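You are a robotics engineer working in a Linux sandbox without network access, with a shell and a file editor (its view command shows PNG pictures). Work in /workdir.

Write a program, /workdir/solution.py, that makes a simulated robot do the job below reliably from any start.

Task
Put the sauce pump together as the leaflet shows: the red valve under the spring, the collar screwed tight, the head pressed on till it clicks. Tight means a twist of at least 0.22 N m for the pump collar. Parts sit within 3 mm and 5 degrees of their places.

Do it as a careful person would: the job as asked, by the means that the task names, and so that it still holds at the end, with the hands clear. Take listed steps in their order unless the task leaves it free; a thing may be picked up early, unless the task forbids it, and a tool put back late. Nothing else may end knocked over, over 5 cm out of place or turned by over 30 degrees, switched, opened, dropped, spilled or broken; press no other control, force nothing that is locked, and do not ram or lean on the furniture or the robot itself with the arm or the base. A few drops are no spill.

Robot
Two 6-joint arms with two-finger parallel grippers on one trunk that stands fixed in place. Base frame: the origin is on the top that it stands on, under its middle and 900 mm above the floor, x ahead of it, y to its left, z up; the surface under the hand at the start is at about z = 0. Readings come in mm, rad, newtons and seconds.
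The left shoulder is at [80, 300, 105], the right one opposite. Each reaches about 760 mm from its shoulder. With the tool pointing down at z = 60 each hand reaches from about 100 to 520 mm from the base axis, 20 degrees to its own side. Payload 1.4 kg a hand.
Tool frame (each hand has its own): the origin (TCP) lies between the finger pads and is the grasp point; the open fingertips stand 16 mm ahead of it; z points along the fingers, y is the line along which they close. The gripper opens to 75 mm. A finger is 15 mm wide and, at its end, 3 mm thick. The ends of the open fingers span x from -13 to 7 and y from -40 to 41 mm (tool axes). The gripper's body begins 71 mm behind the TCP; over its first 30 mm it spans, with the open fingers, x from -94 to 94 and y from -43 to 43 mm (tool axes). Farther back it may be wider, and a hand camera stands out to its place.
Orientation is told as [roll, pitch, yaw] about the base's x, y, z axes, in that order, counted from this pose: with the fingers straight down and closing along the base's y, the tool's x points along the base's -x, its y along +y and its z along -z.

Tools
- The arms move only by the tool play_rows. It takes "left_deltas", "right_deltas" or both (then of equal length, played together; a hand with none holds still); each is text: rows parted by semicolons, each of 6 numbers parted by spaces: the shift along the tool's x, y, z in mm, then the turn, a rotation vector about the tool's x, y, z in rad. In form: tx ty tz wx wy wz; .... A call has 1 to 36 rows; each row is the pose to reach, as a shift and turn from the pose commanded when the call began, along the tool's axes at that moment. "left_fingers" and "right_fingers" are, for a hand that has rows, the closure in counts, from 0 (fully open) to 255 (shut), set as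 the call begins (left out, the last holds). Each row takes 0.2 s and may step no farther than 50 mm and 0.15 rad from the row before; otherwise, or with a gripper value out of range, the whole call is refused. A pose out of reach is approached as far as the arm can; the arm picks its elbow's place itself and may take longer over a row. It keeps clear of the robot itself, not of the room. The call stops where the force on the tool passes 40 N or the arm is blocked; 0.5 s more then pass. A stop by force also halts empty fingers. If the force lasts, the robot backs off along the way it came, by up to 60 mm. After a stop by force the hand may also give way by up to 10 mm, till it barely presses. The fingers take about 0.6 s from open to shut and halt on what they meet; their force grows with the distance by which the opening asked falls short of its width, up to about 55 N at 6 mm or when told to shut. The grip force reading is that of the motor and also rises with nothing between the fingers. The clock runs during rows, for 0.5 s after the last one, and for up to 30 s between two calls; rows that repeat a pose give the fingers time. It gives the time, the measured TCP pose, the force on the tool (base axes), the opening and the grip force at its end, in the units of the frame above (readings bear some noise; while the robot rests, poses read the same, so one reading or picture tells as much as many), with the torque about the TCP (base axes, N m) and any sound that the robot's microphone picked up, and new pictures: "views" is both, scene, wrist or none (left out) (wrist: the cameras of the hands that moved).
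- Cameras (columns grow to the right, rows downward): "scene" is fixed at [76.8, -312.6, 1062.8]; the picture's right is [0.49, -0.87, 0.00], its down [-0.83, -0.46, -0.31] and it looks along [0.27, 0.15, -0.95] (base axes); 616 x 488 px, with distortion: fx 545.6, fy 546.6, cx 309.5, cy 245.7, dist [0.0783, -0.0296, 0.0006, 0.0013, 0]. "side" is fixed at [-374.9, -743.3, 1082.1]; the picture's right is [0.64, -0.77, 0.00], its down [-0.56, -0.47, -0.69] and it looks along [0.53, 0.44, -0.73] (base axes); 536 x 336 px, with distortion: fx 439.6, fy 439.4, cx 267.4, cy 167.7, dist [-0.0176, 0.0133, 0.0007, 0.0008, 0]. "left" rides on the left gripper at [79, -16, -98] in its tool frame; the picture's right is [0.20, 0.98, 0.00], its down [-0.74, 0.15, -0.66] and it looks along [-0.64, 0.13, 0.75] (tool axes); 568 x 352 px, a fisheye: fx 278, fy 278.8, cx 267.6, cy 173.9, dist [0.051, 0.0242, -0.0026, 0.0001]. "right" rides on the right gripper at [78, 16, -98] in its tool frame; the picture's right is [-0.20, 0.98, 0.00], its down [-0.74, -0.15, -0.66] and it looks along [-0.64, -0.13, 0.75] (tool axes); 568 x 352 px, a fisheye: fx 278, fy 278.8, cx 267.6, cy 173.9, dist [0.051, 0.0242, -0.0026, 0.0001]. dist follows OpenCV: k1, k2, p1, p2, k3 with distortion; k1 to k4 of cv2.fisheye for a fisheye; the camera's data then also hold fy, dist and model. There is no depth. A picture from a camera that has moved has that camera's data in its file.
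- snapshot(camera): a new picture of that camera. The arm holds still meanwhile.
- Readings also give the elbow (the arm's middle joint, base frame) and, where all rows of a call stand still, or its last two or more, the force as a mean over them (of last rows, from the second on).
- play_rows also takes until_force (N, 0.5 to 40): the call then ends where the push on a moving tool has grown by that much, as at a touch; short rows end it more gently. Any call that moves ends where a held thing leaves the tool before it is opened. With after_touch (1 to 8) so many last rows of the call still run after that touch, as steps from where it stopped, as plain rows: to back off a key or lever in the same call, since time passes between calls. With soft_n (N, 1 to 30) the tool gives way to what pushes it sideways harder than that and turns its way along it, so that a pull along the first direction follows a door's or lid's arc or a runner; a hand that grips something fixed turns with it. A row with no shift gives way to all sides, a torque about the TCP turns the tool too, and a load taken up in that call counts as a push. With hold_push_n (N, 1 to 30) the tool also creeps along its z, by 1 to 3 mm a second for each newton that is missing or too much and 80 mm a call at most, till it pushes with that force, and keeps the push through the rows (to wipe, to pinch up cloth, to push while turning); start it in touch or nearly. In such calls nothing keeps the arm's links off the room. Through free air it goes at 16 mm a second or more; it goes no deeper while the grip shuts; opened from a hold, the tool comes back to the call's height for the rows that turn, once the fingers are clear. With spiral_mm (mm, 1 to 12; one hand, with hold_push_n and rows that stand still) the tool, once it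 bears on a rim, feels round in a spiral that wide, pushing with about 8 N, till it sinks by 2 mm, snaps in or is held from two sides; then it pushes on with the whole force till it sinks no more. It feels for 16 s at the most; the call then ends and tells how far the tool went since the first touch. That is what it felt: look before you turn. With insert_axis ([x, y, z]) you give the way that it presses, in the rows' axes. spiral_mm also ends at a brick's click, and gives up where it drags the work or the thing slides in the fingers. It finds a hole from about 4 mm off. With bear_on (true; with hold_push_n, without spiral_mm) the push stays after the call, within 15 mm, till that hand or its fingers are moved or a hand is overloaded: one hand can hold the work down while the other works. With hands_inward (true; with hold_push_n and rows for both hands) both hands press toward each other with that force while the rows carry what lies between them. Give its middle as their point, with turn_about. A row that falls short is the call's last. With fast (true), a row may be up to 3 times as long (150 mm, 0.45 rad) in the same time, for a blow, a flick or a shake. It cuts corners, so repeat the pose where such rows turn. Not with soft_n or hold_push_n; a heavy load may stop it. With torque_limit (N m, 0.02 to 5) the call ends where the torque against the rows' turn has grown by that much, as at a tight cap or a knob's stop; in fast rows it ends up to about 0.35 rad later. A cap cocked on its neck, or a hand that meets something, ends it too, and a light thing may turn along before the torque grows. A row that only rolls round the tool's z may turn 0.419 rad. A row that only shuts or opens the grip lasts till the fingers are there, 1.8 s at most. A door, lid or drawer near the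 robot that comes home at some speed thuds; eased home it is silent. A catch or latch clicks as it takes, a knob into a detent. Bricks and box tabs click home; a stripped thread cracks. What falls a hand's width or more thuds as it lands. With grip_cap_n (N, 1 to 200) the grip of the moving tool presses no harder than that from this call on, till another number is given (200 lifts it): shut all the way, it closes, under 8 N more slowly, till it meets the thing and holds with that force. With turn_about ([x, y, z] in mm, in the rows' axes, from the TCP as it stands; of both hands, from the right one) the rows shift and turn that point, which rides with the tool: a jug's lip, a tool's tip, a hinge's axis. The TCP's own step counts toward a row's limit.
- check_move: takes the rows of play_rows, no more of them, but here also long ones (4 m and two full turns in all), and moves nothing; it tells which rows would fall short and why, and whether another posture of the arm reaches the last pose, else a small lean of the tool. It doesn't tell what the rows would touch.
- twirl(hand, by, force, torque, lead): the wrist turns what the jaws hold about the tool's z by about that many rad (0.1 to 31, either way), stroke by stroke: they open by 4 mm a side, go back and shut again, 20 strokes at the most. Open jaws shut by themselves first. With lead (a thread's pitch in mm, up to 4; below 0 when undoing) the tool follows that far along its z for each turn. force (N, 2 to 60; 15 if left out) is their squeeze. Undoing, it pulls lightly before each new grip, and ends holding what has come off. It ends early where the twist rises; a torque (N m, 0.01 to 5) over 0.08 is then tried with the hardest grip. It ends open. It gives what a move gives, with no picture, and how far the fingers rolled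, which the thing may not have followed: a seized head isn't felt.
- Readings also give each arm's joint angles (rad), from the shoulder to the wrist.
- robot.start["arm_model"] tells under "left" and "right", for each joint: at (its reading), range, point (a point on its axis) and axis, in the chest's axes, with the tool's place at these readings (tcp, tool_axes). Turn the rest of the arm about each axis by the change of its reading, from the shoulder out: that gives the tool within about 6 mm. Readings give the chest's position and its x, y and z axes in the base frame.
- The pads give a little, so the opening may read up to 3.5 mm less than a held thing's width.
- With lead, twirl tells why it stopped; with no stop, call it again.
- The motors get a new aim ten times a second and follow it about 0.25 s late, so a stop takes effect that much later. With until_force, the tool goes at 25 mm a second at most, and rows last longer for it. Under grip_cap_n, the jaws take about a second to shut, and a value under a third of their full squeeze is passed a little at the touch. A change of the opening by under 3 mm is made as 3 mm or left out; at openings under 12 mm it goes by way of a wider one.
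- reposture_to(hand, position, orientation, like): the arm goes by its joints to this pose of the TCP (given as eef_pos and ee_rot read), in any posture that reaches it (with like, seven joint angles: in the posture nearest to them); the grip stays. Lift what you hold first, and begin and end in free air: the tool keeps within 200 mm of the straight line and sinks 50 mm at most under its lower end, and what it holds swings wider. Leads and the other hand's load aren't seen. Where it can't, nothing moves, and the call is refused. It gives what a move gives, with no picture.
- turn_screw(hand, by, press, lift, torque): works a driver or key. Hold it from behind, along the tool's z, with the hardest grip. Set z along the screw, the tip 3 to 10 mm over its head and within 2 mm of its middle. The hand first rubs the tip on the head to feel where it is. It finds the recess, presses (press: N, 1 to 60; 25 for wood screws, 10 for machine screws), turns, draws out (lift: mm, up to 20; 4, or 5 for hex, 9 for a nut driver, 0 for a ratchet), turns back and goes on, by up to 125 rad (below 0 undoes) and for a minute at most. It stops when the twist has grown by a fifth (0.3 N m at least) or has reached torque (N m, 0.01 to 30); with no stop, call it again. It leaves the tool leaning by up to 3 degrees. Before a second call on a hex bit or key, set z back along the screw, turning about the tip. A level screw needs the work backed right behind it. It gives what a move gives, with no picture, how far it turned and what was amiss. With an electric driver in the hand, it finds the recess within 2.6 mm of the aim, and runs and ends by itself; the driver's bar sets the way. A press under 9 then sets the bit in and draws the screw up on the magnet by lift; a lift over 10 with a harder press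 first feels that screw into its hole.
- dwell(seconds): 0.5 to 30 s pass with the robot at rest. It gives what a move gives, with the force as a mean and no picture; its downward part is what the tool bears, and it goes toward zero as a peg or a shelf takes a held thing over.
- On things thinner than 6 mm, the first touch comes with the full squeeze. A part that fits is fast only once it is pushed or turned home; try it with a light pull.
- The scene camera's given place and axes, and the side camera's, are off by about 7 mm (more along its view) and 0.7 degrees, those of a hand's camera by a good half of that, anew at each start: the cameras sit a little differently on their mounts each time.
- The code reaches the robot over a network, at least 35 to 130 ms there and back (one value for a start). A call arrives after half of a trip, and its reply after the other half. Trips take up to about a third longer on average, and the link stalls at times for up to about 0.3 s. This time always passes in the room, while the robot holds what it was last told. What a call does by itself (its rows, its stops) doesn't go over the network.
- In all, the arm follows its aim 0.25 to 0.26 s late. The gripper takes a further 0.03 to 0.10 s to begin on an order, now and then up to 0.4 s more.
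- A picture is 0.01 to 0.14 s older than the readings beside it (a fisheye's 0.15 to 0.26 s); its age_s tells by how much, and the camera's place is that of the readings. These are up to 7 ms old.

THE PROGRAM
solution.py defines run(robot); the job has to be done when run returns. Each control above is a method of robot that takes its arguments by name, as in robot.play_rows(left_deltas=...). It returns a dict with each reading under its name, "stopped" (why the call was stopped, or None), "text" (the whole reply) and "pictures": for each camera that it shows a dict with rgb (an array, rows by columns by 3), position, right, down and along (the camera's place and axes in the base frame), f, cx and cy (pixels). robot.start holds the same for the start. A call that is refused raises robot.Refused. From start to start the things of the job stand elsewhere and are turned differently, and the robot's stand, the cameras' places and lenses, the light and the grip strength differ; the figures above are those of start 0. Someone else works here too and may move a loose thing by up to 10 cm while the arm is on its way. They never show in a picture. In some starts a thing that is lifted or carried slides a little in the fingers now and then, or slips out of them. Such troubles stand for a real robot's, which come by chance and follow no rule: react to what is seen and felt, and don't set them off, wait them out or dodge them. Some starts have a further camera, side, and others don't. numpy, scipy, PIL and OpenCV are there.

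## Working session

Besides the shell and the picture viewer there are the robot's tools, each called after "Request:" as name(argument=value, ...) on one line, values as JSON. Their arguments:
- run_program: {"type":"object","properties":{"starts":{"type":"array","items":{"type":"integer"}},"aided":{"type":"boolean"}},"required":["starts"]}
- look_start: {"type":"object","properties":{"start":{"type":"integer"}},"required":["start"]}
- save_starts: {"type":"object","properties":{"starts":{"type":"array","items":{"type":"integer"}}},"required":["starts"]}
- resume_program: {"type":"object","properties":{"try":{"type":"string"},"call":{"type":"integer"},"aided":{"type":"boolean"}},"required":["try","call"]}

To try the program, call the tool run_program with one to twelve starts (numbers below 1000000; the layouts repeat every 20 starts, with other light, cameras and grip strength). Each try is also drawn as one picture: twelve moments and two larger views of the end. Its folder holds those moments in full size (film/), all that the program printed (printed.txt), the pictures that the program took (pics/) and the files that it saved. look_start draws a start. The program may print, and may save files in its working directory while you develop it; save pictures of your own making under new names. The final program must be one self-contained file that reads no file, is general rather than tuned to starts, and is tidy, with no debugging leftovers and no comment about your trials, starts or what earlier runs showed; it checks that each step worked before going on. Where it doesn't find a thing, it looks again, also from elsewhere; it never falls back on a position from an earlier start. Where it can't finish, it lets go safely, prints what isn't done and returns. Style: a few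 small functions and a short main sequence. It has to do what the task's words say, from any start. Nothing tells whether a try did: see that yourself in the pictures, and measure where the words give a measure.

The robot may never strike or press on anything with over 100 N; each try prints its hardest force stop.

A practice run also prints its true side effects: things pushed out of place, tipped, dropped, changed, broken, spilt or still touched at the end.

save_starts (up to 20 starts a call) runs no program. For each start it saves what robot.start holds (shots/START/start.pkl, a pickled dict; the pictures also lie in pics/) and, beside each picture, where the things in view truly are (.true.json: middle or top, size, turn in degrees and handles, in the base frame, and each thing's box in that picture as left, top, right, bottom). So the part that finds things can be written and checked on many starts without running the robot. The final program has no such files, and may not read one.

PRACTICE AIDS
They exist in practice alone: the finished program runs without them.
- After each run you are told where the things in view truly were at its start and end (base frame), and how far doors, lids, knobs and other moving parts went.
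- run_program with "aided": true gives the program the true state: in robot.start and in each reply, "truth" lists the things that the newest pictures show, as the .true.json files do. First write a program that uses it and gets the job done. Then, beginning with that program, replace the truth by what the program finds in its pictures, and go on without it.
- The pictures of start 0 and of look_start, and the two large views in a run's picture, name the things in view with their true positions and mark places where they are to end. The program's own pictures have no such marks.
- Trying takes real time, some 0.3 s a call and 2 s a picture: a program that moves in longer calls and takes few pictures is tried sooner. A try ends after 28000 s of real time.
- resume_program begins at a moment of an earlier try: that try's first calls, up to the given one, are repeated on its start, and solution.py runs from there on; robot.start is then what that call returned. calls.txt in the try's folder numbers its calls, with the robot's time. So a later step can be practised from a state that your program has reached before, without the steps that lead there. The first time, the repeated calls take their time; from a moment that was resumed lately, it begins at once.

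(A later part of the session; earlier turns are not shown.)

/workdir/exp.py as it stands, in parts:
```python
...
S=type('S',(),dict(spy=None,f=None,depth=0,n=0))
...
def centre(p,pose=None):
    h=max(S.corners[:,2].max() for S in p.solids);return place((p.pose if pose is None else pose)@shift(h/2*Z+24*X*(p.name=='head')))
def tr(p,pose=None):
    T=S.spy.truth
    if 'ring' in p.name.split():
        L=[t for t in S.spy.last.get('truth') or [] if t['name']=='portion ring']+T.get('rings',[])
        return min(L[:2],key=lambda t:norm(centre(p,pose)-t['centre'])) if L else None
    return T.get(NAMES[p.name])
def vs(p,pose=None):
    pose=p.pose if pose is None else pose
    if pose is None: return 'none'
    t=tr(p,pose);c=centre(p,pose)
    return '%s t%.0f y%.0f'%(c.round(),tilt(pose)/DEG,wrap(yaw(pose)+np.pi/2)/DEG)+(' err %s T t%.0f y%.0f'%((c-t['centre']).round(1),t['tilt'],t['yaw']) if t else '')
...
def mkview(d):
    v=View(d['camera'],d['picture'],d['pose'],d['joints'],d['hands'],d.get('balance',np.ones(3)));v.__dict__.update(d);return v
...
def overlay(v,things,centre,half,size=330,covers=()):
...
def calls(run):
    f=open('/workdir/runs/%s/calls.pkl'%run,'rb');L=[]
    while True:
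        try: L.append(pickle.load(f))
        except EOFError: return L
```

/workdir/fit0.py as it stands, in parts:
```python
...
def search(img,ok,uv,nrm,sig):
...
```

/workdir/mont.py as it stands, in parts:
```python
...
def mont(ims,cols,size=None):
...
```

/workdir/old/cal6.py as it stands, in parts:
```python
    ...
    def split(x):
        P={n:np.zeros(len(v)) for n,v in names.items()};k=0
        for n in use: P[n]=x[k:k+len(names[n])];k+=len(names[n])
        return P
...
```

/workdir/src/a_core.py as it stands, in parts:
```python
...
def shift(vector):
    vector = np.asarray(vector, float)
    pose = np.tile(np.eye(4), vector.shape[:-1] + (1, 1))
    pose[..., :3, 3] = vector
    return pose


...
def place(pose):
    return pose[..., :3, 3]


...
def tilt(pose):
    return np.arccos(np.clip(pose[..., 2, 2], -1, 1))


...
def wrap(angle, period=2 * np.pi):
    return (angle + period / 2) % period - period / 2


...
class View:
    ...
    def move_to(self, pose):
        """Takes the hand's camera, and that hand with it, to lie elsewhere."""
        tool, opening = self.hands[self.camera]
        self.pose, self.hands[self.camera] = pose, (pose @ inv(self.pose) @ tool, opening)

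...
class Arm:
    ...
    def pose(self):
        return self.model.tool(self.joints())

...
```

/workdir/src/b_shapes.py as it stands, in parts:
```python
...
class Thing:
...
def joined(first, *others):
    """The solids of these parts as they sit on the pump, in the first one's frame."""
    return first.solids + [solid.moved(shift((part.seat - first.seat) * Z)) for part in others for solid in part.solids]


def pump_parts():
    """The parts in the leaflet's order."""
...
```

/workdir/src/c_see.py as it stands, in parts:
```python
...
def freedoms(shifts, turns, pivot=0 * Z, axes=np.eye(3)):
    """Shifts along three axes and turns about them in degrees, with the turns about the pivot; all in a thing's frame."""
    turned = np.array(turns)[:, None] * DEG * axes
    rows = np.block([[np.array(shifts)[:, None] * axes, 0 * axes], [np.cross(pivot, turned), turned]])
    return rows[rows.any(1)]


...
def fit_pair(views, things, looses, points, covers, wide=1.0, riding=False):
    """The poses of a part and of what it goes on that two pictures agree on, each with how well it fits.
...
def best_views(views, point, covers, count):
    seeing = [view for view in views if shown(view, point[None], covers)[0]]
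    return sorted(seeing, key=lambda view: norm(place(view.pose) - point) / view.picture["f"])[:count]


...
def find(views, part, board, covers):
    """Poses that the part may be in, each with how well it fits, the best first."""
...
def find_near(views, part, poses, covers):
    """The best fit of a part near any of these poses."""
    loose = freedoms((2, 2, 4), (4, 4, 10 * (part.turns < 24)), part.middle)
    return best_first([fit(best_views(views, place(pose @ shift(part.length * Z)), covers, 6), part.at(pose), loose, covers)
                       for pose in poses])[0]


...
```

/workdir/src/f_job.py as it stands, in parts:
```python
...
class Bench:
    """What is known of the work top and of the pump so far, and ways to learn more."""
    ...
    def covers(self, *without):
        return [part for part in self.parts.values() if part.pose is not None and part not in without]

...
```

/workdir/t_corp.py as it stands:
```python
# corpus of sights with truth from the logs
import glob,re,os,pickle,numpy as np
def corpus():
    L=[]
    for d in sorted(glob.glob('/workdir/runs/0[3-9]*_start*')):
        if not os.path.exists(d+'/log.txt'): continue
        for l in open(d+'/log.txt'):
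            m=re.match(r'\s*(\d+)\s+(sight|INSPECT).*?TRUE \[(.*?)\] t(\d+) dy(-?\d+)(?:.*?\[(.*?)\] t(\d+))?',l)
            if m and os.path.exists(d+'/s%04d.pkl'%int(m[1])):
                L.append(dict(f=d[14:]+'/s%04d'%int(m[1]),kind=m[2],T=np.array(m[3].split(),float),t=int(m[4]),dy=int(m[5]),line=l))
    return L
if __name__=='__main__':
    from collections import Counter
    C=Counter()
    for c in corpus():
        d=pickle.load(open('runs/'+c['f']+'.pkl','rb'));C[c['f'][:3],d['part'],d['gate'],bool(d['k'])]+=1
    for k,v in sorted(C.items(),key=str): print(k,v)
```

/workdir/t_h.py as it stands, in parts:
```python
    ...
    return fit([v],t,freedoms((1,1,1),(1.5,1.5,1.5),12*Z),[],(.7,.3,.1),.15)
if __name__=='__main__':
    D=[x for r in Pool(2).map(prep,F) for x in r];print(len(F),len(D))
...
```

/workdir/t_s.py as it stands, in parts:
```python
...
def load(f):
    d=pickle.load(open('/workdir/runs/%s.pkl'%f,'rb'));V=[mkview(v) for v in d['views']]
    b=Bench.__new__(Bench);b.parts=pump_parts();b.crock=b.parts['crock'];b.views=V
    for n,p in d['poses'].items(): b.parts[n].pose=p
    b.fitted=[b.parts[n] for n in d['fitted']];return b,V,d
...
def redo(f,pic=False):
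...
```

View /workdir/v/a.jpg

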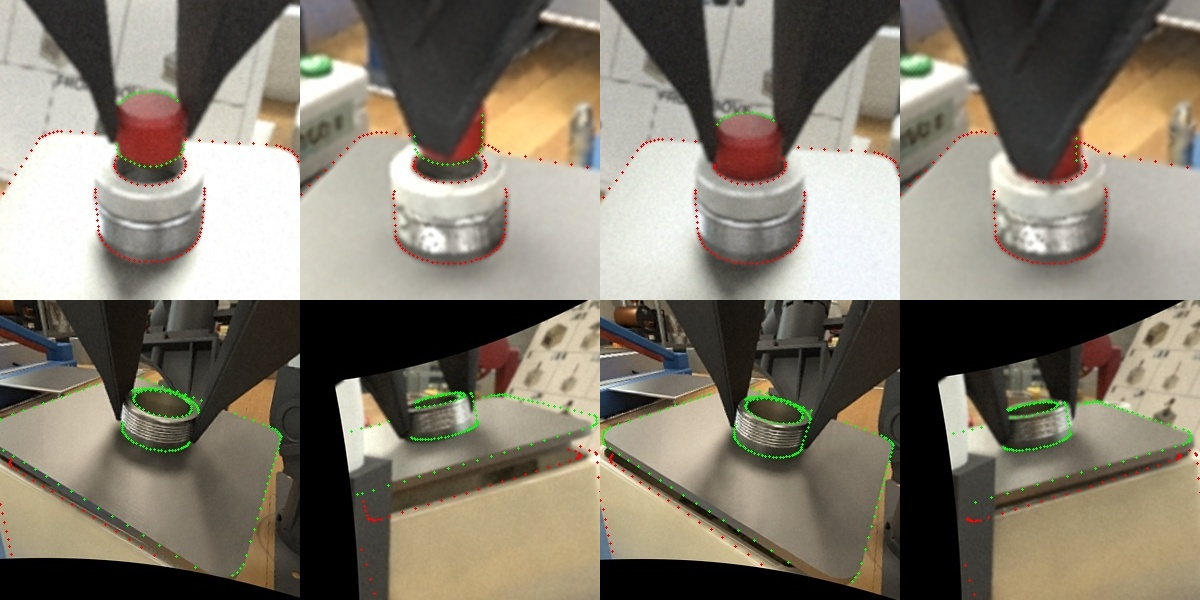

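```bash
cd /workdir && cat > t_x.py <<'E'
from t_s import *
from multiprocessing import Pool
C=[c for c in corpus() if re.search('^04[25]',c['f']) and c['kind']=='sight']
def one(c):
    d=pickle.load(open('runs/'+c['f']+'.pkl','rb'))
    if d['part']!='lid': return
    b,p,d,ok,_=redo(c['f']);(lid,s1),(crock,s2)=S.R[0]
    e=lambda K:(centre(p,lid)-centre(b.crock,K)+[0,0,50-13]-c['T'])
    return c['f'],e(b.crock.pose),e(crock),s1,s2,bool(d['k'])
R=[r for r in Pool(2).map(one,C) if r]
for run in sorted({r[0][:12] for r in R}):
    Q=[r for r in R if r[0][:12]==run and not r[5]]
    print(run,len(Q),'survey',np.mean([r[1] for r in Q],0).round(1),'sighted',np.mean([r[2] for r in Q],0).round(1),'sd',np.std([r[2] for r in Q],0).round(1),np.mean([r[4] for r in Q]).round(2))
E
python t_x.py; for r in runs/04[25]_*; do echo -n "$r: "; sed -n '/MOUNT lid/,/MOUNT barrel/p' $r/log.txt | grep -c 'ENTER\|wiggle'; done | tr '\n' ' ' | sed 's/runs.04._start//g'
```

```text
042_start123 2 survey [ 0.3  2.3 -0.4] sighted [ 1.9  1.5 -0.6] sd [0.1 0.2 0.9] 0.54
042_start124 3 survey [0.9 0.7 1. ] sighted [0.8 0.4 0.5] sd [0.3 0.2 0.2] 0.54
042_start126 2 survey [ 0.4 -0.7  1. ] sighted [ 1.  -0.   1.4] sd [0.2 0.  0. ] 0.56
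042_start128 3 survey [ 1.9 -0.3 -0.1] sighted [2.2 0.4 0.8] sd [0.8 0.3 0.1] 0.5
042_start133 2 survey [ 0.9  0.  -0.3] sighted [ 2.5  0.7 -0.2] sd [1.3 0.9 0.1] 0.55
042_start139 2 survey [ 1.2 -1.1  1.1] sighted [ 1.2 -0.7  0.5] sd [0.  0.2 0.1] 0.45
045_start143 3 survey [1.4 0.4 0.7] sighted [1.7 0.  1. ] sd [0.7 0.2 0.6] 0.5
045_start144 3 survey [1.1 0.9 1.3] sighted [0.7 0.1 0.8] sd [0.8 0.4 0.1] 0.5
045_start146 3 survey [1.1 0.7 1.4] sighted [1.1 0.6 0.5] sd [0.4 0.1 0. ] 0.62
045_start147 2 survey [ 0.9 -1.5  0.2] sighted [ 0.8 -1.   0.6] sd [0.2 0.2 0.4] 0.5
045_start148 3 survey [1.8 0.2 0.7] sighted [1.5 0.5 0.6] sd [0.1 0.3 0.4] 0.43
045_start149 5 survey [ 0.3 -0.1  2.2] sighted [1.9 0.3 1.6] sd [0.2 0.8 0.5] 0.5
045_start152 29 survey [ 3.9 -0.4  3.6] sighted [ 0.5 -0.1  2.4] sd [1.1 1.3 0.6] 0.49
045_start153 3 survey [-0.3 -0.4  0.4] sighted [0.6 0.1 0.6] sd [0.1 0.1 0.2] 0.58
045_start156 2 survey [2.4 1.8 0.6] sighted [ 2.3  0.4 -0.4] sd [0.3 0.1 0.2] 0.58
121: 0 123: 1 124: 2 125: 0 126: 1 128: 1 132: 0 133: 1 136: 0 139: 1 143: 1 144: 1 146: 1 147: 3 148: 1 149: 1 150: 0 152: 25 153: 1 156: 1 
```

```bash
cd /workdir && cat > t_x.py <<'E'
from exp import *
for run in sorted(glob.glob('runs/04[25]_*')):
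    L=calls(run[5:]);F=[]
    for i,(n,name,k,r) in enumerate(L):
        for a in('left','right'):
            if k.get(a+'_fingers')==255: F.append(max(norm(L[j][3][a+'_ft_force']) for j in (i-1,i-2) if a+'_ft_force' in L[j][3]))
    print(run[5:],np.round(F).astype(int).tolist(),[(n,r['stopped'][:60]) for n,_,k,r in L if r.get('stopped') and 'torque_limit' not in k][:3])
E
python t_x.py; f() { grep -v 'find \|refit\|shares\|arrive\|twist\|NOT ALL' runs/045_start$1/log.txt | sed 's/  */ /g' | cut -c1-170; }; f 148 | sed -n '/MOUNT barrel/,$p' | grep -v 'sight\|lower\|watch' | head -30; f 153 | tail -22;  f 150 | tail -8
```

```text
 109 MOUNT barrel cpu 93 t 264 mem 235
 109 BRING
 109 plan barrel False right score -120.86 lean 105 h 14 end t90 [ 514. -236. 16.] t90 y158 err [-1. -0.5 -0.4] T t88 y-111
 115 approach right barrel 0.38 [-0.4 -0.6 0.8]
 121 closed 27.00 28.00
 122 SET_DOWN
 154 located barrel [340. 16. 29.] t88 y-52 err [ 0.6 -0.4 1.1] T t88 y49
 154 BRING
 154 plan barrel True right score 12.64 lean 55 h 95 end t0 [340. 16. 29.] t88 y-52 err [ 0.6 -0.4 1.1] T t88 y49
 157 approach right barrel 0.54 [-0.9 -0.6 0.5]
 162 closed 33.80 35.00
 191 ENTER True
 222 INSPECT 0.24/0.44 0.31/0.45 [-7.4 5.8 32.7] t6.0 y-16.3 TRUE [ 1. 1. 35.] t0 dy-166 L [ 1. 1. 94.] t0 dy0 crock 64.] t0 y165 err [4.2 0.1 2.2] T t0 y165
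 222 BRING
 222 plan barrel True right score 15.70 lean 25 h 95 end t0 [ 320. -244. 95.] t6 y149 err [ 0.5 -5.1 -0.4] T t0 y-1
 228 approach right barrel 0.34 [-1.2 5. -0.5]
 231 closed 35.50 35.00
 254 ENTER True
 280 INSPECT 0.10/0.48 0.33/0.50 [-0.8 2.5 35.8] t2.4 y-14.1 TRUE [ 7. -4. 41.] t0 dy-163 L [ 7. -4. 100.] t0 dy3 crock 7.] t0 y167 err [ 8.8 -3.8 5.3] T t0 y165
 280 MOUNT valve cpu 124 t 526 mem 312
 280 BRING
 280 plan valve True right score 13.88 lean 45 h 17 end t0 [ 382. -143. 21.] t0 y90 err [-0.3 0.1 1.4] T t0 y10
 287 approach right valve 0.43 [-1.1 -2. -0.2]
 290 closed 19.00 21.00
 315 ENTER True
 325 MOUNT spring cpu 129 t 601 mem 312
 325 BRING
 325 plan spring True right score 15.38 lean 25 h 42 end t0 [ 245. -359. 36.] t0 y90 err [ 0.4 -0.7 0.6] T t0 y2
 331 approach right spring 0.56 [0.3 3.2 2.4]
 334 closed 17.80 20.00
 760 STOP stopped in row 2 (left hand): the force on the tool passed its limit at 46 N (the readings are from after the stop); the commanded pose is now the mea
 761 STOP stopped in row 2 (left hand): the force on the tool passed its limit at 51 N (the readings are from after the stop); the commanded pose is now the mea
 762 STOP stopped in row 2 (left hand): the force on the tool passed its limit at 49 N (the readings are from after the stop); the commanded pose is now the mea
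 763 TROUBLE the fingers did not close on the part as they should
 763 FREE_HANDS
 767 SURVEY
 810 pump [310. 20. 63.] t0 y-90 err [1.3 1. 1.4] T t0 y-90
 810 located second ring [270. 199. 29.] t90 y171 err [-1.7 0.5 4.7] T t90 y-43
 810 BRING
 810 plan second ring True left score 16.89 lean 45 h 11 end t0 [270. 199. 29.] t90 y171 err [-1.7 0.5 4.7] T t90 y-43
 821 approach left second ring 0.43 [1.8 1.2 0.5]
 824 STOP stopped in row 2 (left hand): the force on the tool passed its limit at 44 N (the readings are from after the stop); the commanded pose is now the mea
 825 STOP stopped in row 2 (left hand): the force on the tool passed its limit at 42 N (the readings are from after the stop); the commanded pose is now the mea
 826 STOP stopped in row 2 (left hand): the force on the tool passed its limit at 48 N (the readings are from after the stop); the commanded pose is now the mea
 827 TROUBLE the fingers did not close on the part as they should
 827 FREE_HANDS
 831 SURVEY
 874 pump [311. 20. 63.] t0 y-90 err [0.9 1.2 1.4] T t0 y-90
 938 TROUBLE the second ring is nowhere to be seen
 938 FREE_HANDS
 938 OOPS ['File "solution 7 run', 'g_work 336 mount'] KeyboardInterrupt: too many troubles
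 941 END lid [ 0. -1. 94.] t0 dy0; barrel [ 0. -1. 34.] t0 dy141; valve [ 0. -1. 40.] t0 dy114; spring [ 1. -2. 56.] t0 dy148; plunger [ 0. -1. 102.] t1 dy-30; collar [ 0
 75 located crock [ 220. -114. 63.] t0 y110 err [ 1.5 -0.2 1.3] T t0 y-70
 86 located lid [221. 134. 28.] t0 y106 err [-0. 0.4 2.9] T t0 y16
 86 located barrel [465. -90. 16.] t90 y-5 err [ 0.7 0.4 -0.5] T t88 y88
 158 located collar [ 412. -252. 24.] t0 y90 err [-1.2 -0.3 -1. ] T t0 y83
 222 TROUBLE the head is nowhere to be seen
 222 OOPS ['File "solution 6 run', 'f_job 152 survey', 'f_job 128 locate'] dev.Trouble: the head is nowhere to be seen
 225 END lid [ 3. 248. -0.] t0 dy-4; barrel [246. 24. -44.] t88 dy158; plunger [142. -81. 0.] t0 dy-20; collar [ 195. -138. -0.] t0 dy153;Traceback (most recent call last):
  File "/workdir/t_x.py", line 3, in <module>
    L=calls(run[5:]);F=[]
  File "/workdir/exp.py", line 151, in calls
    f=open('/workdir/runs/%s/calls.pkl'%run,'rb');L=[]
FileNotFoundError: [Errno 2] No such file or directory: '/workdir/runs/042_start121/calls.pkl'
```

```bash
cd /workdir && sed -i 's/04\[25\]/045/' t_x.py && python t_x.py | cut -c1-150; f() { grep -v 'shares\|arrive\|twist\|NOT ALL' runs/045_start$1/log.txt | sed 's/  */ /g' | cut -c1-170; }; f 148 | sed -n '/MOUNT first/,$p' | grep -v 'sight\|lower\|watch\|refit\|INSP' | cut -c1-150| head -32; f 153 | sed -n '/ 831 SURVEY/,$p' | grep 'find\|refit' | head -20;  f 150 | grep 'find'; grep '^8 \|^13 \|^10 ' tbl.txt | head; ls runs/045_start150 runs/045_start153 runs/045_start148 | grep '^l0'
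```

```text
045_start143 [1, 2, 2, 2, 4, 1, 1, 3, 2, 2, 1, 2, 3, 2, 1, 3, 3, 1, 2, 1, 2] [(291, 'stopped in row 2 (right hand): the force on the tool passed ')]
045_start144 [5, 3, 6, 2, 1, 2, 3, 2, 1, 1, 1, 2, 2, 1, 2, 2, 2, 1, 4, 2, 14, 2] []
045_start146 [2, 2, 2] []
045_start147 [3, 2, 2, 3, 2, 2, 3, 3, 3, 2, 3, 3, 3, 3, 3, 3, 1, 6, 3, 1, 2] []
045_start148 [2, 16, 3, 1, 2, 1, 2, 1, 3, 2, 2, 2, 2, 3, 2, 2, 3, 2, 4, 1, 30] []
045_start149 [1, 4, 2, 4, 2, 1, 1, 1, 2, 2, 3, 2, 2, 3, 2, 2, 1, 2, 2, 2, 2] [(627, 'stopped in row 6 (right hand): the held thing left the tool;')]
045_start150 [] []
045_start152 [2, 1, 4, 3] []
045_start153 [5, 1, 2, 2, 4, 1, 1, 4, 3, 4, 3, 3, 3, 2, 2, 3, 4, 5, 17, 9, 20] [(695, 'stopped in row 4 (left hand): the force on the tool passed i'),
045_start156 [1, 3, 1, 2, 1, 1, 3, 2, 3, 2, 1, 2, 3, 3, 1, 1, 1, 21, 1, 3, 2, 1] []
 626 MOUNT first ring cpu 153 t 1102 mem 312
 626 BRING
 626 plan first ring False right score -99.27 lean 25 h 11 end t0 [ 418. -279. 18.] t0 y89 err [-2. -0.4 0.4] T t0 y-107
 633 approach right first ring 0.66 [-1.2 2.3 0.3]
 636 closed 22.50 24.00
 637 SET_DOWN
 673 find first ring [([295.0, -70.0], 0.54)]
 673 located first ring [295. -70. 19.] t2 y-75 err [0.4 0. 1. ] T t0 y89
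 673 BRING
 673 plan first ring True right score 15.77 lean 25 h 13 end t0 [295. -70. 19.] t2 y-75 err [0.4 0. 1. ] T t0 y89
 676 approach right first ring 0.61 [0.9 1.8 0.6]
 680 closed 23.00 24.00
 701 wiggle 3.50 [-3.2 -1.2 -1.6] [-1.1 -1.4 -1.6]
 709 ENTER True
 726 MOUNT second ring cpu 186 t 1298 mem 386
 726 BRING
 726 plan second ring False right score 30.37 lean 75 h 13 end t30 [ 481. -517. 13.] t90 y7 err [-1.3 -1.1 1.2] T t90 y-82
 732 approach right second ring 0.33 [ 0.4 1.8 -1.2]
 738 TROUBLE the fingers did not close on the part as they should
 738 FREE_HANDS
 742 SURVEY
 775 find crock [([335.0, -244.0], 0.2), ([515.0, -392.0], 0.11), ([441.0, 136.0], 0.1)]
 775 pump [ 337. -244. 69.] t2 y166 err [16.9 -5.4 7. ] T t0 y165
 775 find second ring [([535.0, -535.0], 0.11)]
 783 find second ring [([549.0, -538.0], 0.06)]
 800 find second ring []
 834 find second ring []
 841 find second ring []
 848 TROUBLE the second ring is nowhere to be seen
 848 FREE_HANDS
 850 SURVEY
 884 find crock [([335.0, -244.0], 0.19), ([514.0, -384.0], 0.12), ([479.0, -37.0], 0.1)]
 874 find crock [([311.0, 20.0], 0.27), ([489.0, -381.0], 0.16), ([578.0, -83.0], 0.13)]
 874 refit head 0.30
 874 find second ring [([284.0, 215.0], 0.48)]
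 883 find second ring [([285.0, 216.0], 0.47)]
 889 find second ring [([285.0, 216.0], 0.51)]
 922 find second ring [([285.0, 216.0], 0.56)]
 929 find second ring [([285.0, 216.0], 0.56)]
 65 find crock [([219.0, -114.0], 0.34), ([446.0, 298.0], 0.13), ([450.0, 15.0], 0.12)]
 75 find crock [([220.0, -114.0], 0.33), ([446.0, 298.0], 0.13), ([454.0, 16.0], 0.11)]
 75 find lid [([221.0, 134.0], 0.38), ([516.0, -182.0], 0.19), ([508.0, 125.0], 0.17)]
 86 find lid [([221.0, 134.0], 0.35), ([516.0, -182.0], 0.19), ([508.0, 132.0], 0.17)]
 86 find barrel [([417.0, -86.0], 0.5)]
 86 find collar [([414.0, -251.0], 0.33), ([96.0, -306.0], 0.2), ([487.0, 69.0], 0.19)]
 92 find collar [([411.0, -252.0], 0.25), ([96.0, -306.0], 0.2), ([487.0, 69.0], 0.19)]
 105 find collar [([412.0, -252.0], 0.3), ([487.0, 69.0], 0.19), ([93.0, 221.0], 0.16)]
 158 find collar [([412.0, -252.0], 0.33), ([47.0, 221.0], 0.15), ([64.0, -198.0], 0.14)]
 158 find head [([335.0, -387.0], 0.25)]
 164 find head [([335.0, -387.0], 0.23)]
 170 find head [([335.0, -387.0], 0.22)]
 210 find head [([335.0, -387.0], 0.21)]
 216 find head [([334.0, -387.0], 0.19)]
l0154_barrel.pkl
l0673_firstring.pkl
l0775_secondring.pkl
l0158_head.pkl
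l0689_secondring.pkl
l0746_secondring.pkl
l0810_secondring.pkl
l0874_secondring.pkl
```

```bash
cd /workdir && cat > t_l.py <<'E'
# replay a locate dump: python t_l.py 045_start150/l0158_head
from exp import *
def bench_from(f):
    st=pickle.load(open('runs/%s.pkl'%f,'rb'));b=Bench.__new__(Bench);b.parts=pump_parts();b.crock=b.parts['crock'];b.board=Thing('board',BOARD,st['board'])
    for n,p in st['poses'].items(): b.parts[n].pose=p
    b.fitted=[b.parts[n] for n in st['fitted']];b.views=[mkview(d) for d in st['views']];S.spy=type('A',(),dict(truth=st['truth'],last={},n=0));return b,st
def show(b,p,pose,n=8,half=55):
    cov=b.covers(p);V=best_views(b.views,place(pose@shift(p.middle)),cov,n)
    return [overlay(v,[p.at(pose)],centre(p,pose),half,300,cov+[b.board]) for v in V]
if __name__=='__main__':
    b,st=bench_from(sys.argv[1]);name=sys.argv[1].split('_')[-1].replace('ring',' ring');p=b.parts[name];p.pose=None;t0=time.time()
    F=find(b.views,p,b.board,b.covers())
    for q,s in F[:3]: print(round(s,2),vs(p,q))
    print(time.time()-t0,tr(p,F[0][0]))
    cv2.imwrite('v/a.jpg',mont(show(b,p,F[0][0]),4))
E
python t_l.py 045_start150/l0158_head
```

```text
0.28 [ 358. -400.   13.] t34 y75 err [-1.7 -1.6 -1. ] T t33 y72
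4.20149302482605 {'name': 'pump head', 'centre': [360.0, -398.0, 14.0], 'size': [34.0, 82.0, 24.0], 'yaw': 72.0, 'tilt': 33, 'foot_top_z': [-13.0, 41.0]}
```

View /workdir/v/a.jpg

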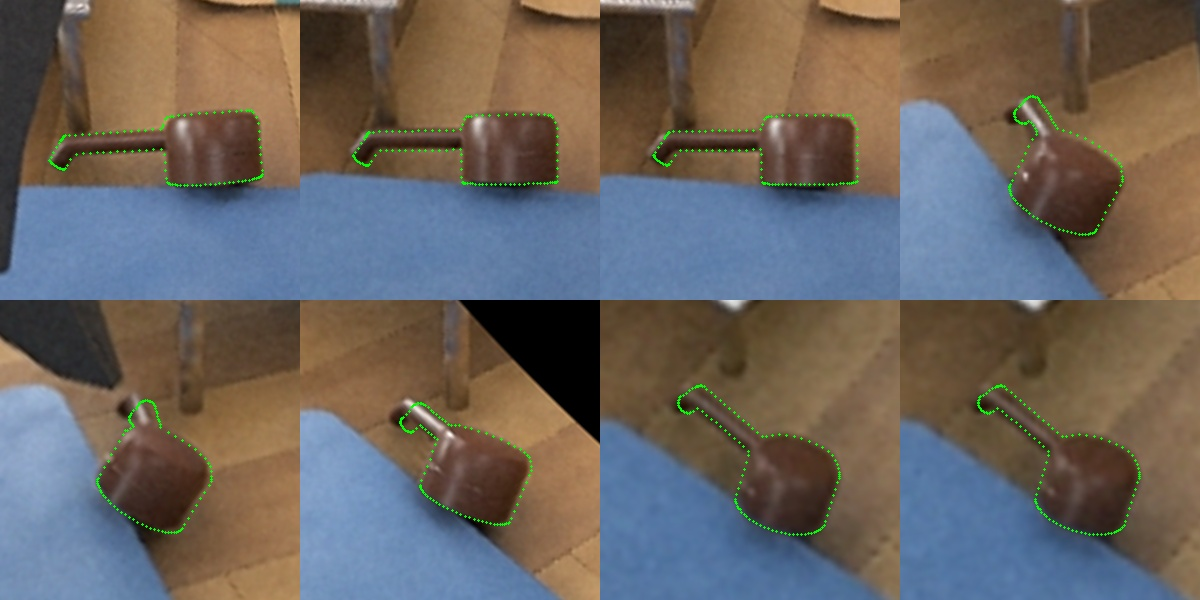

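```bash
cd /workdir && cat > t_x.py <<'E'
from t_l import *
b,st=bench_from('045_start153/l0874_secondring');p=b.parts['second ring']
for h in st['hints']:
    q,s=find_near(b.views,p,[h],b.covers()+[b.board]);print(place(h).round(),place(q).round(),round(s,2))
for f in sorted(glob.glob('runs/04[2-5]*/l0*.pkl')):
    b,st=bench_from(f[5:-4])
    if not b.fitted or len(b.views)<6: continue
    lid=b.parts['lid'];others=b.covers(b.crock,*b.fitted);vis=[q for q in b.fitted if q.name not in SUNK]
    top=replace(lid,solids=joined(*vis));V=best_views(b.views,place(lid.pose),others,8)
    q,s=fit(V,top,freedoms((5,5,3),(1.5,1.5,2)),others+[b.crock])
    c,s2=fit(V,b.crock,freedoms((5,5,2),(0,0,2)),others+vis)
    print(f[5:],len(vis),round(s,2),vs(lid,q),'| crock',round(s2,2),vs(b.crock,c))
E
python t_x.py | cut -c1-230
```

```text
[274. 204.  29.] [280. 203.  30.] 0.11
[311.  20. 210.] [311.  20. 207.] 0.06
[311.  20. 202.] [310.  20. 200.] 0.05
[311.  20. 194.] [311.  20. 194.] 0.0
[311.  20. 186.] [311.  20. 186.] 0.0
[311.  20. 178.] [311.  20. 178.] 0.0
[311.  20. 170.] [311.  20. 170.] 0.0
[311.  20. 162.] [311.  20. 162.] 0.0
[311.  20. 154.] [311.  20. 154.] 0.0
042_start123/l0291_barrel.pkl 1 0.29 [ 344. -122.  120.] t1 y-19 err [0.3 0.3 1.1] T t0 y-19 | crock 0.2 [ 343. -123.   69.] t0 y-19 err [-0.4 -0.9  7.2] T t0 y-19
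042_start123/l0327_barrel.pkl 1 0.3 [ 345. -122.  120.] t1 y-19 err [0.9 0.3 0.6] T t0 y-19 | crock 0.41 [ 345. -121.   65.] t0 y-18 err [2.1 0.6 3.3] T t0 y-19
042_start123/l0353_barrel.pkl 1 0.3 [ 345. -122.  120.] t1 y-19 err [0.5 0.  1.3] T t0 y-19 | crock 0.36 [ 346. -124.   69.] t0 y-18 err [ 2.6 -2.4  6.7] T t0 y-19
042_start128/l0170_barrel.pkl 1 0.37 [ 318. -239.  121.] t1 y165 err [ 0.5 -0.2  1.7] T t0 y165 | crock 0.26 [ 318. -240.   69.] t0 y165 err [-0.3 -0.1  7.4] T t0 y165
042_start133/l0213_barrel.pkl 1 0.17 [312.  21. 116.] t0 y-90 err [-13.   -8.3  -8.5] T t0 y-174 | crock 0.29 [310.  19.  64.] t0 y-90 err [ 1.9 -0.1  2. ] T t0 y-90
042_start133/l0316_barrel.pkl 1 0.22 [316.  18. 113.] t2 y-86 err [-128.3 -114.4   53.8] T t131 y100 | crock 0.25 [316.  12.  59.] t0 y-86 err [ 5.  -3.4 -3.2] T t0 y-85
042_start133/l0422_barrel.pkl 1 0.22 [315.  17. 114.] t3 y-86 err [-128.9 -114.5   54.6] T t131 y100 | crock 0.29 [314.  15.  62.] t0 y-85 err [ 3.   0.4 -0.1] T t0 y-85
042_start139/l0690_secondring.pkl 5 0.32 [260.  41. 129.] t4 y149 err [ 2.2 -1.3  4. ] T t4 y60 | crock 0.15 [260.  47.  66.] t0 y143 err [-2.  13.5  4.3] T t0 y159
045_start148/l0775_secondring.pkl 5 0.25 [ 335. -243.  126.] t2 y165 err [-0.9  1.2  3.1] T t4 y165 | crock 0.36 [ 320. -240.   68.] t2 y165 err [ 0.4 -0.6  6. ] T t0 y165
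045_start149/l0671_collar.pkl 3 0.25 [ 281. -124.  123.] t2 y98 err [0.3 0.3 3.7] T t0 y8 | crock 0.17 [ 281. -125.   69.] t0 y99 err [1.3 0.1 7.4] T t0 y98
045_start153/l0746_secondring.pkl 5 0.33 [310.  19. 121.] t2 y-90 err [0.1 1.5 1.9] T t0 y-180 | crock 0.33 [311.  19.  69.] t0 y-90 err [2.  0.  6.6] T t0 y-90
045_start153/l0810_secondring.pkl 5 0.32 [310.  18. 121.] t1 y-90 err [-0.1  0.4  2.3] T t0 y-180 | crock 0.23 [310.  19.  70.] t0 y-89 err [1.5 0.  7.5] T t0 y-90
045_start153/l0874_secondring.pkl 5 0.33 [311.  19. 121.] t2 y-90 err [0.7 1.5 1.7] T t0 y-180 | crock 0.26 [310.  20.  69.] t0 y-89 err [0.4 0.9 7.2] T t0 y-90
```

```bash
cd /workdir && cat > t_lid.py <<'E'
from t_s import *
from multiprocessing import Pool
def cases():
    for c in corpus():
        m=re.search(r' L \[(.*?)\] t(\d+) dy(-?\d+)',c['line'])
        if m and re.search('^04[2-9]|^0[5-9]',c['f']) and c['kind']=='INSPECT': yield dict(c,L=np.array(m[1].split(),float),Lt=int(m[2]),Ly=int(m[3]))
def one(c,pic=False):
    b,p,d,ok,_=redo(c['f']);V=b.views;lid=b.parts['lid']
    if p is lid: return
    vis=[q for q in b.fitted if q.name not in SUNK];top=Thing('lid',joined(*vis),lid.pose);cov=b.covers(b.crock,*b.fitted)
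    (q,s),(k,s2)=fit_pair(V,[top,b.crock],[freedoms((1.5,1.5,1.5),(1.5,1.5,1.5)),freedoms((4,4,1.5),(0,0,2),100*Z)],[10*Z,80*Z],cov,1.5)
    L=inv(k)@q;V[1].move_to(S.cam)
    if pic: return mont([overlay(v,[top.at(q),b.crock.at(k)],place(k@shift(80*Z)),105,300,cov) for v in V],2)
    return c['f'],p.name,c['L'],c['Lt'],c['Ly'],(place(q)-place(k)).round(1),round(tilt(L)/DEG,1),round(wrap(yaw(L),np.pi/2)/DEG,1),round(s,2),round(s2,2)
if __name__=='__main__':
    C=list(cases())
    if len(sys.argv)>1: cv2.imwrite('v/a.jpg',mont([one(c,True) for c in C if re.search(sys.argv[1],c['f'])],2));sys.exit()
    R=[r for r in Pool(2).map(one,C) if r];on=[r for r in R if r[2][2]<95.5]
    E=np.array([[norm(r[5][:2]),r[5][2],r[6],abs(r[7]),r[9]] for r in on]);print(len(on),'on seat: lateral z tilt yaw score',np.quantile(E,[.1,.5,.9,1],axis=0).round(2).tolist())
    for r in R:
        if r[2][2]>95.5 or norm(r[5][:2])>3.5 or r[6]>2: print(*r)
E
time python t_lid.py
```

```text
45 on seat: lateral z tilt yaw score [[0.51, 89.88, 0.3, 0.0, 0.3], [1.2, 93.3, 0.6, 0.4, 0.46], [2.49, 94.2, 1.1, 1.06, 0.56], [4.37, 96.0, 1.3, 1.3, 0.61]]
045_start143/s0742 head [ 0.  1. 94.] 0 0 [ 0.4  4.3 93.7] 0.9 1.0 0.57 0.18
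045_start143/s0776 head [ 0.  1. 94.] 0 0 [-2.8  2.9 93.1] 0.8 -0.5 0.55 0.53
045_start147/s0833 head [ -6.   4. 100.] 0 1 [-3.4  4.2 93.7] 0.7 1.4 0.56 0.25
045_start147/s0870 head [ 0.  3. 97.] 3 1 [-1.1  1.6 94. ] 2.9 0.7 0.53 0.29
045_start147/s0897 head [ 0.  3. 97.] 3 1 [-1.3  1.9 94.2] 2.9 0.8 0.55 0.26
045_start148/s0222 barrel [ 1.  1. 94.] 0 0 [ 4.1  1.5 96. ] 0.9 -1.3 0.44 0.46
045_start148/s0280 barrel [  7.  -4. 100.] 0 3 [ 2.8  0.1 97.8] 0.7 2.4 0.5 0.47
045_start148/s0481 plunger [ 12.  -6. 100.] 0 3 [-5.4 -0.4 94.3] 0.8 0.0 0.57 0.16
045_start148/s0537 collar [18. -5. 98.] 4 0 [11.5 -1.7 95.1] 2.5 -0.8 0.39 0.31
045_start148/s0626 collar [16. -5. 98.] 4 0 [ 1.4 -2.3 93.7] 2.8 -0.1 0.51 0.47
045_start148/s0726 first ring [16. -5. 98.] 4 0 [ 5.2  0.1 94.8] 2.4 0.4 0.45 0.35
real	0m33.091s
user	1m3.123s
sys	0m1.398s
```

```bash
cd /workdir && python t_lid.py '147/s08(33|70)|148/s0(280|481|626)|143/s0776'
```

```text
(no output)
```

View /workdir/v/a.jpg

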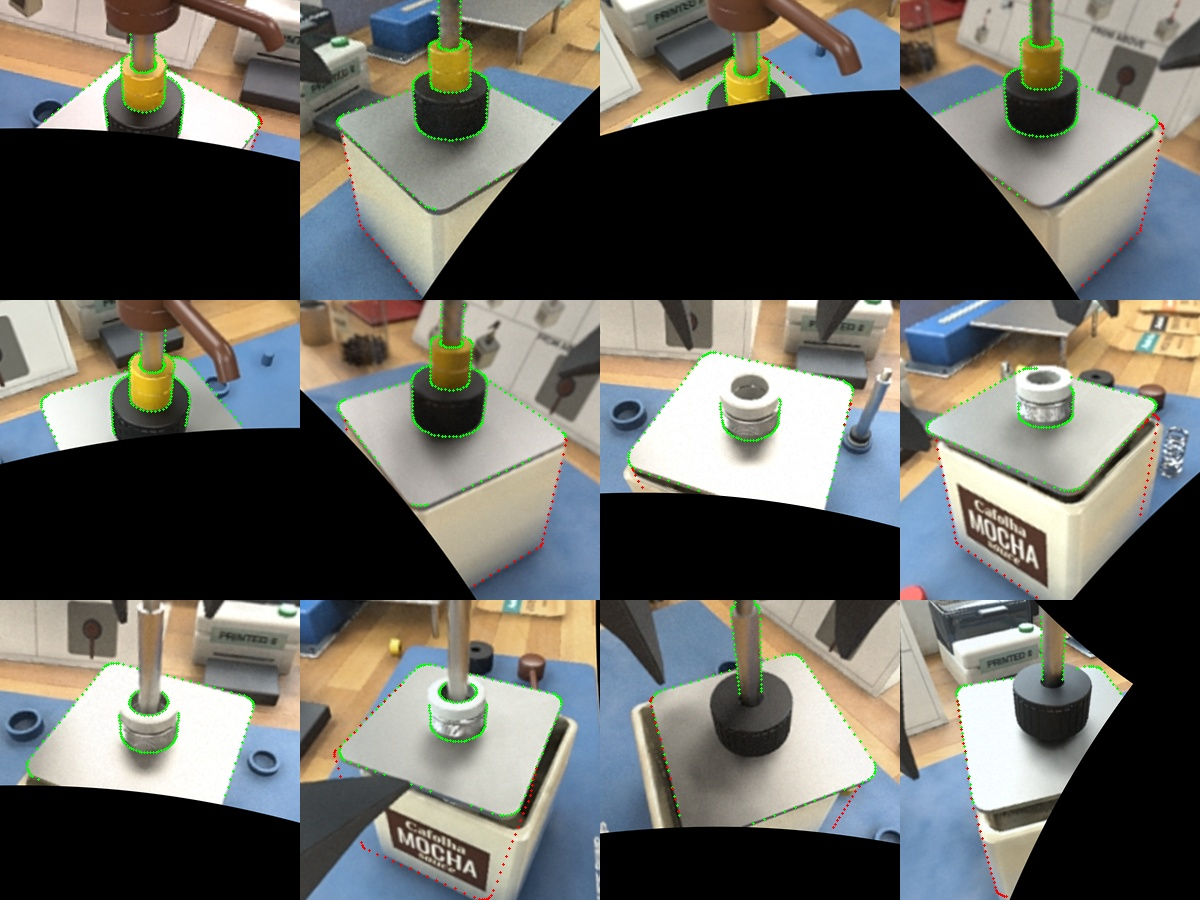

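```bash
cd /workdir && for r in runs/04[2-5]*; do echo -n "${r:14}: "; grep INSPECT $r/log.txt | sed -E 's/.* L \[ *[-0-9.]+ +[-0-9.]+ +([0-9]+)\.\].*err \[ *[-0-9.]+ +[-0-9.]+ +([-0-9.]+) *\].*/\1:\2/' | tr '\n' ' '; echo; done | cut -c1-150; grep -h 'INSPECT\|DONE\|END' runs/045_start147/log.txt | tail -2 | cut -c1-200
```

```text
121: 
123:  103   INSPECT 0.49 0.49 [-1.   1.2 93.3] t0.4 y-179.9 TRUE [ 0.  0. 94.] t0 dy0 
124:  112   INSPECT 0.52 0.52 [-2.  -1.  94.3] t0.2 y179.5 TRUE [ 1.  0. 94.] t0 dy0 
125: 
126:   86   INSPECT 0.49 0.49 [ 1.2  1.3 93.7] t0.3 y90.4 TRUE [ 0.  0. 94.] t0 dy1  350   INSPECT 0.51 0.40 [-2.1 -0.9 39. ] t2.3 y60.0 TRUE [ 2.  0.
128:   97   INSPECT 0.53 0.53 [-0.  -2.8 93.6] t0.6 y0.1 TRUE [ 0.  1. 94.] t0 dy0 
132: 
133:  102   INSPECT 0.54 0.54 [-1.2 -0.9 93.6] t0.6 y90.5 TRUE [ 0.  0. 94.] t0 dy0 
136: 
139:   93   INSPECT 0.51 0.51 [-0.6 -1.8 95.1] t0.9 y0.8 TRUE [ 0.  0. 94.] t0 dy0  161   INSPECT 0.47 0.36 [ 0.3 -0.2 39.9] t0.5 y73.8 TRUE [ 0.  1. 
126: 
126: 
143: 94:1.5 94:1.6 94:1.1 94:1.1 94:1.1 94:1.8 94:2.1 94:0.7 94:0.9 
144: 94:1.7 94:6. 94:2.2 94:2.5 94:2.3 94:1.9 94:3. 94:2.2 94:2.2 
146: 94:-0.8 94:1. 94:0.9 
147: 94:1.3 94:1.5 94:2. 94:2.5 94:1.9 94:1.2 94:1.6 94:3.2 100:10. 97:5.2 97:4.3 
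148: 94:1.2 94:2.2 100:5.3 100:8.4 98:5.9 98:6.2 98:5.6 
149: 94:1.1 94:3.2 94:3.2 94:3.2 94:3.6 94:2.5 
150: 
152: 93:3.8 93:3.8 
153: 94:0.9 94:1.6 94:1.7 94:2.2 94:1.2 94:1.7 94:0.8 
156: 94:1.6 94:3.5 94:2.1 94:2.9 94:2.8 94:1.8 94:1. 94:1.9 
 897 DONE t 1564
 904 END lid [ 0.  3. 97.] t3 dy1; barrel [ 0.  4. 37.] t3 dy1; valve [ 0.  6. 43.] t3 dy-19; spring [ 1.  4. 59.] t3 dy-128; plunger [  0.   0. 104.] t3 dy-15; collar [  0.   2. 111.] t3 dy86; first 
```

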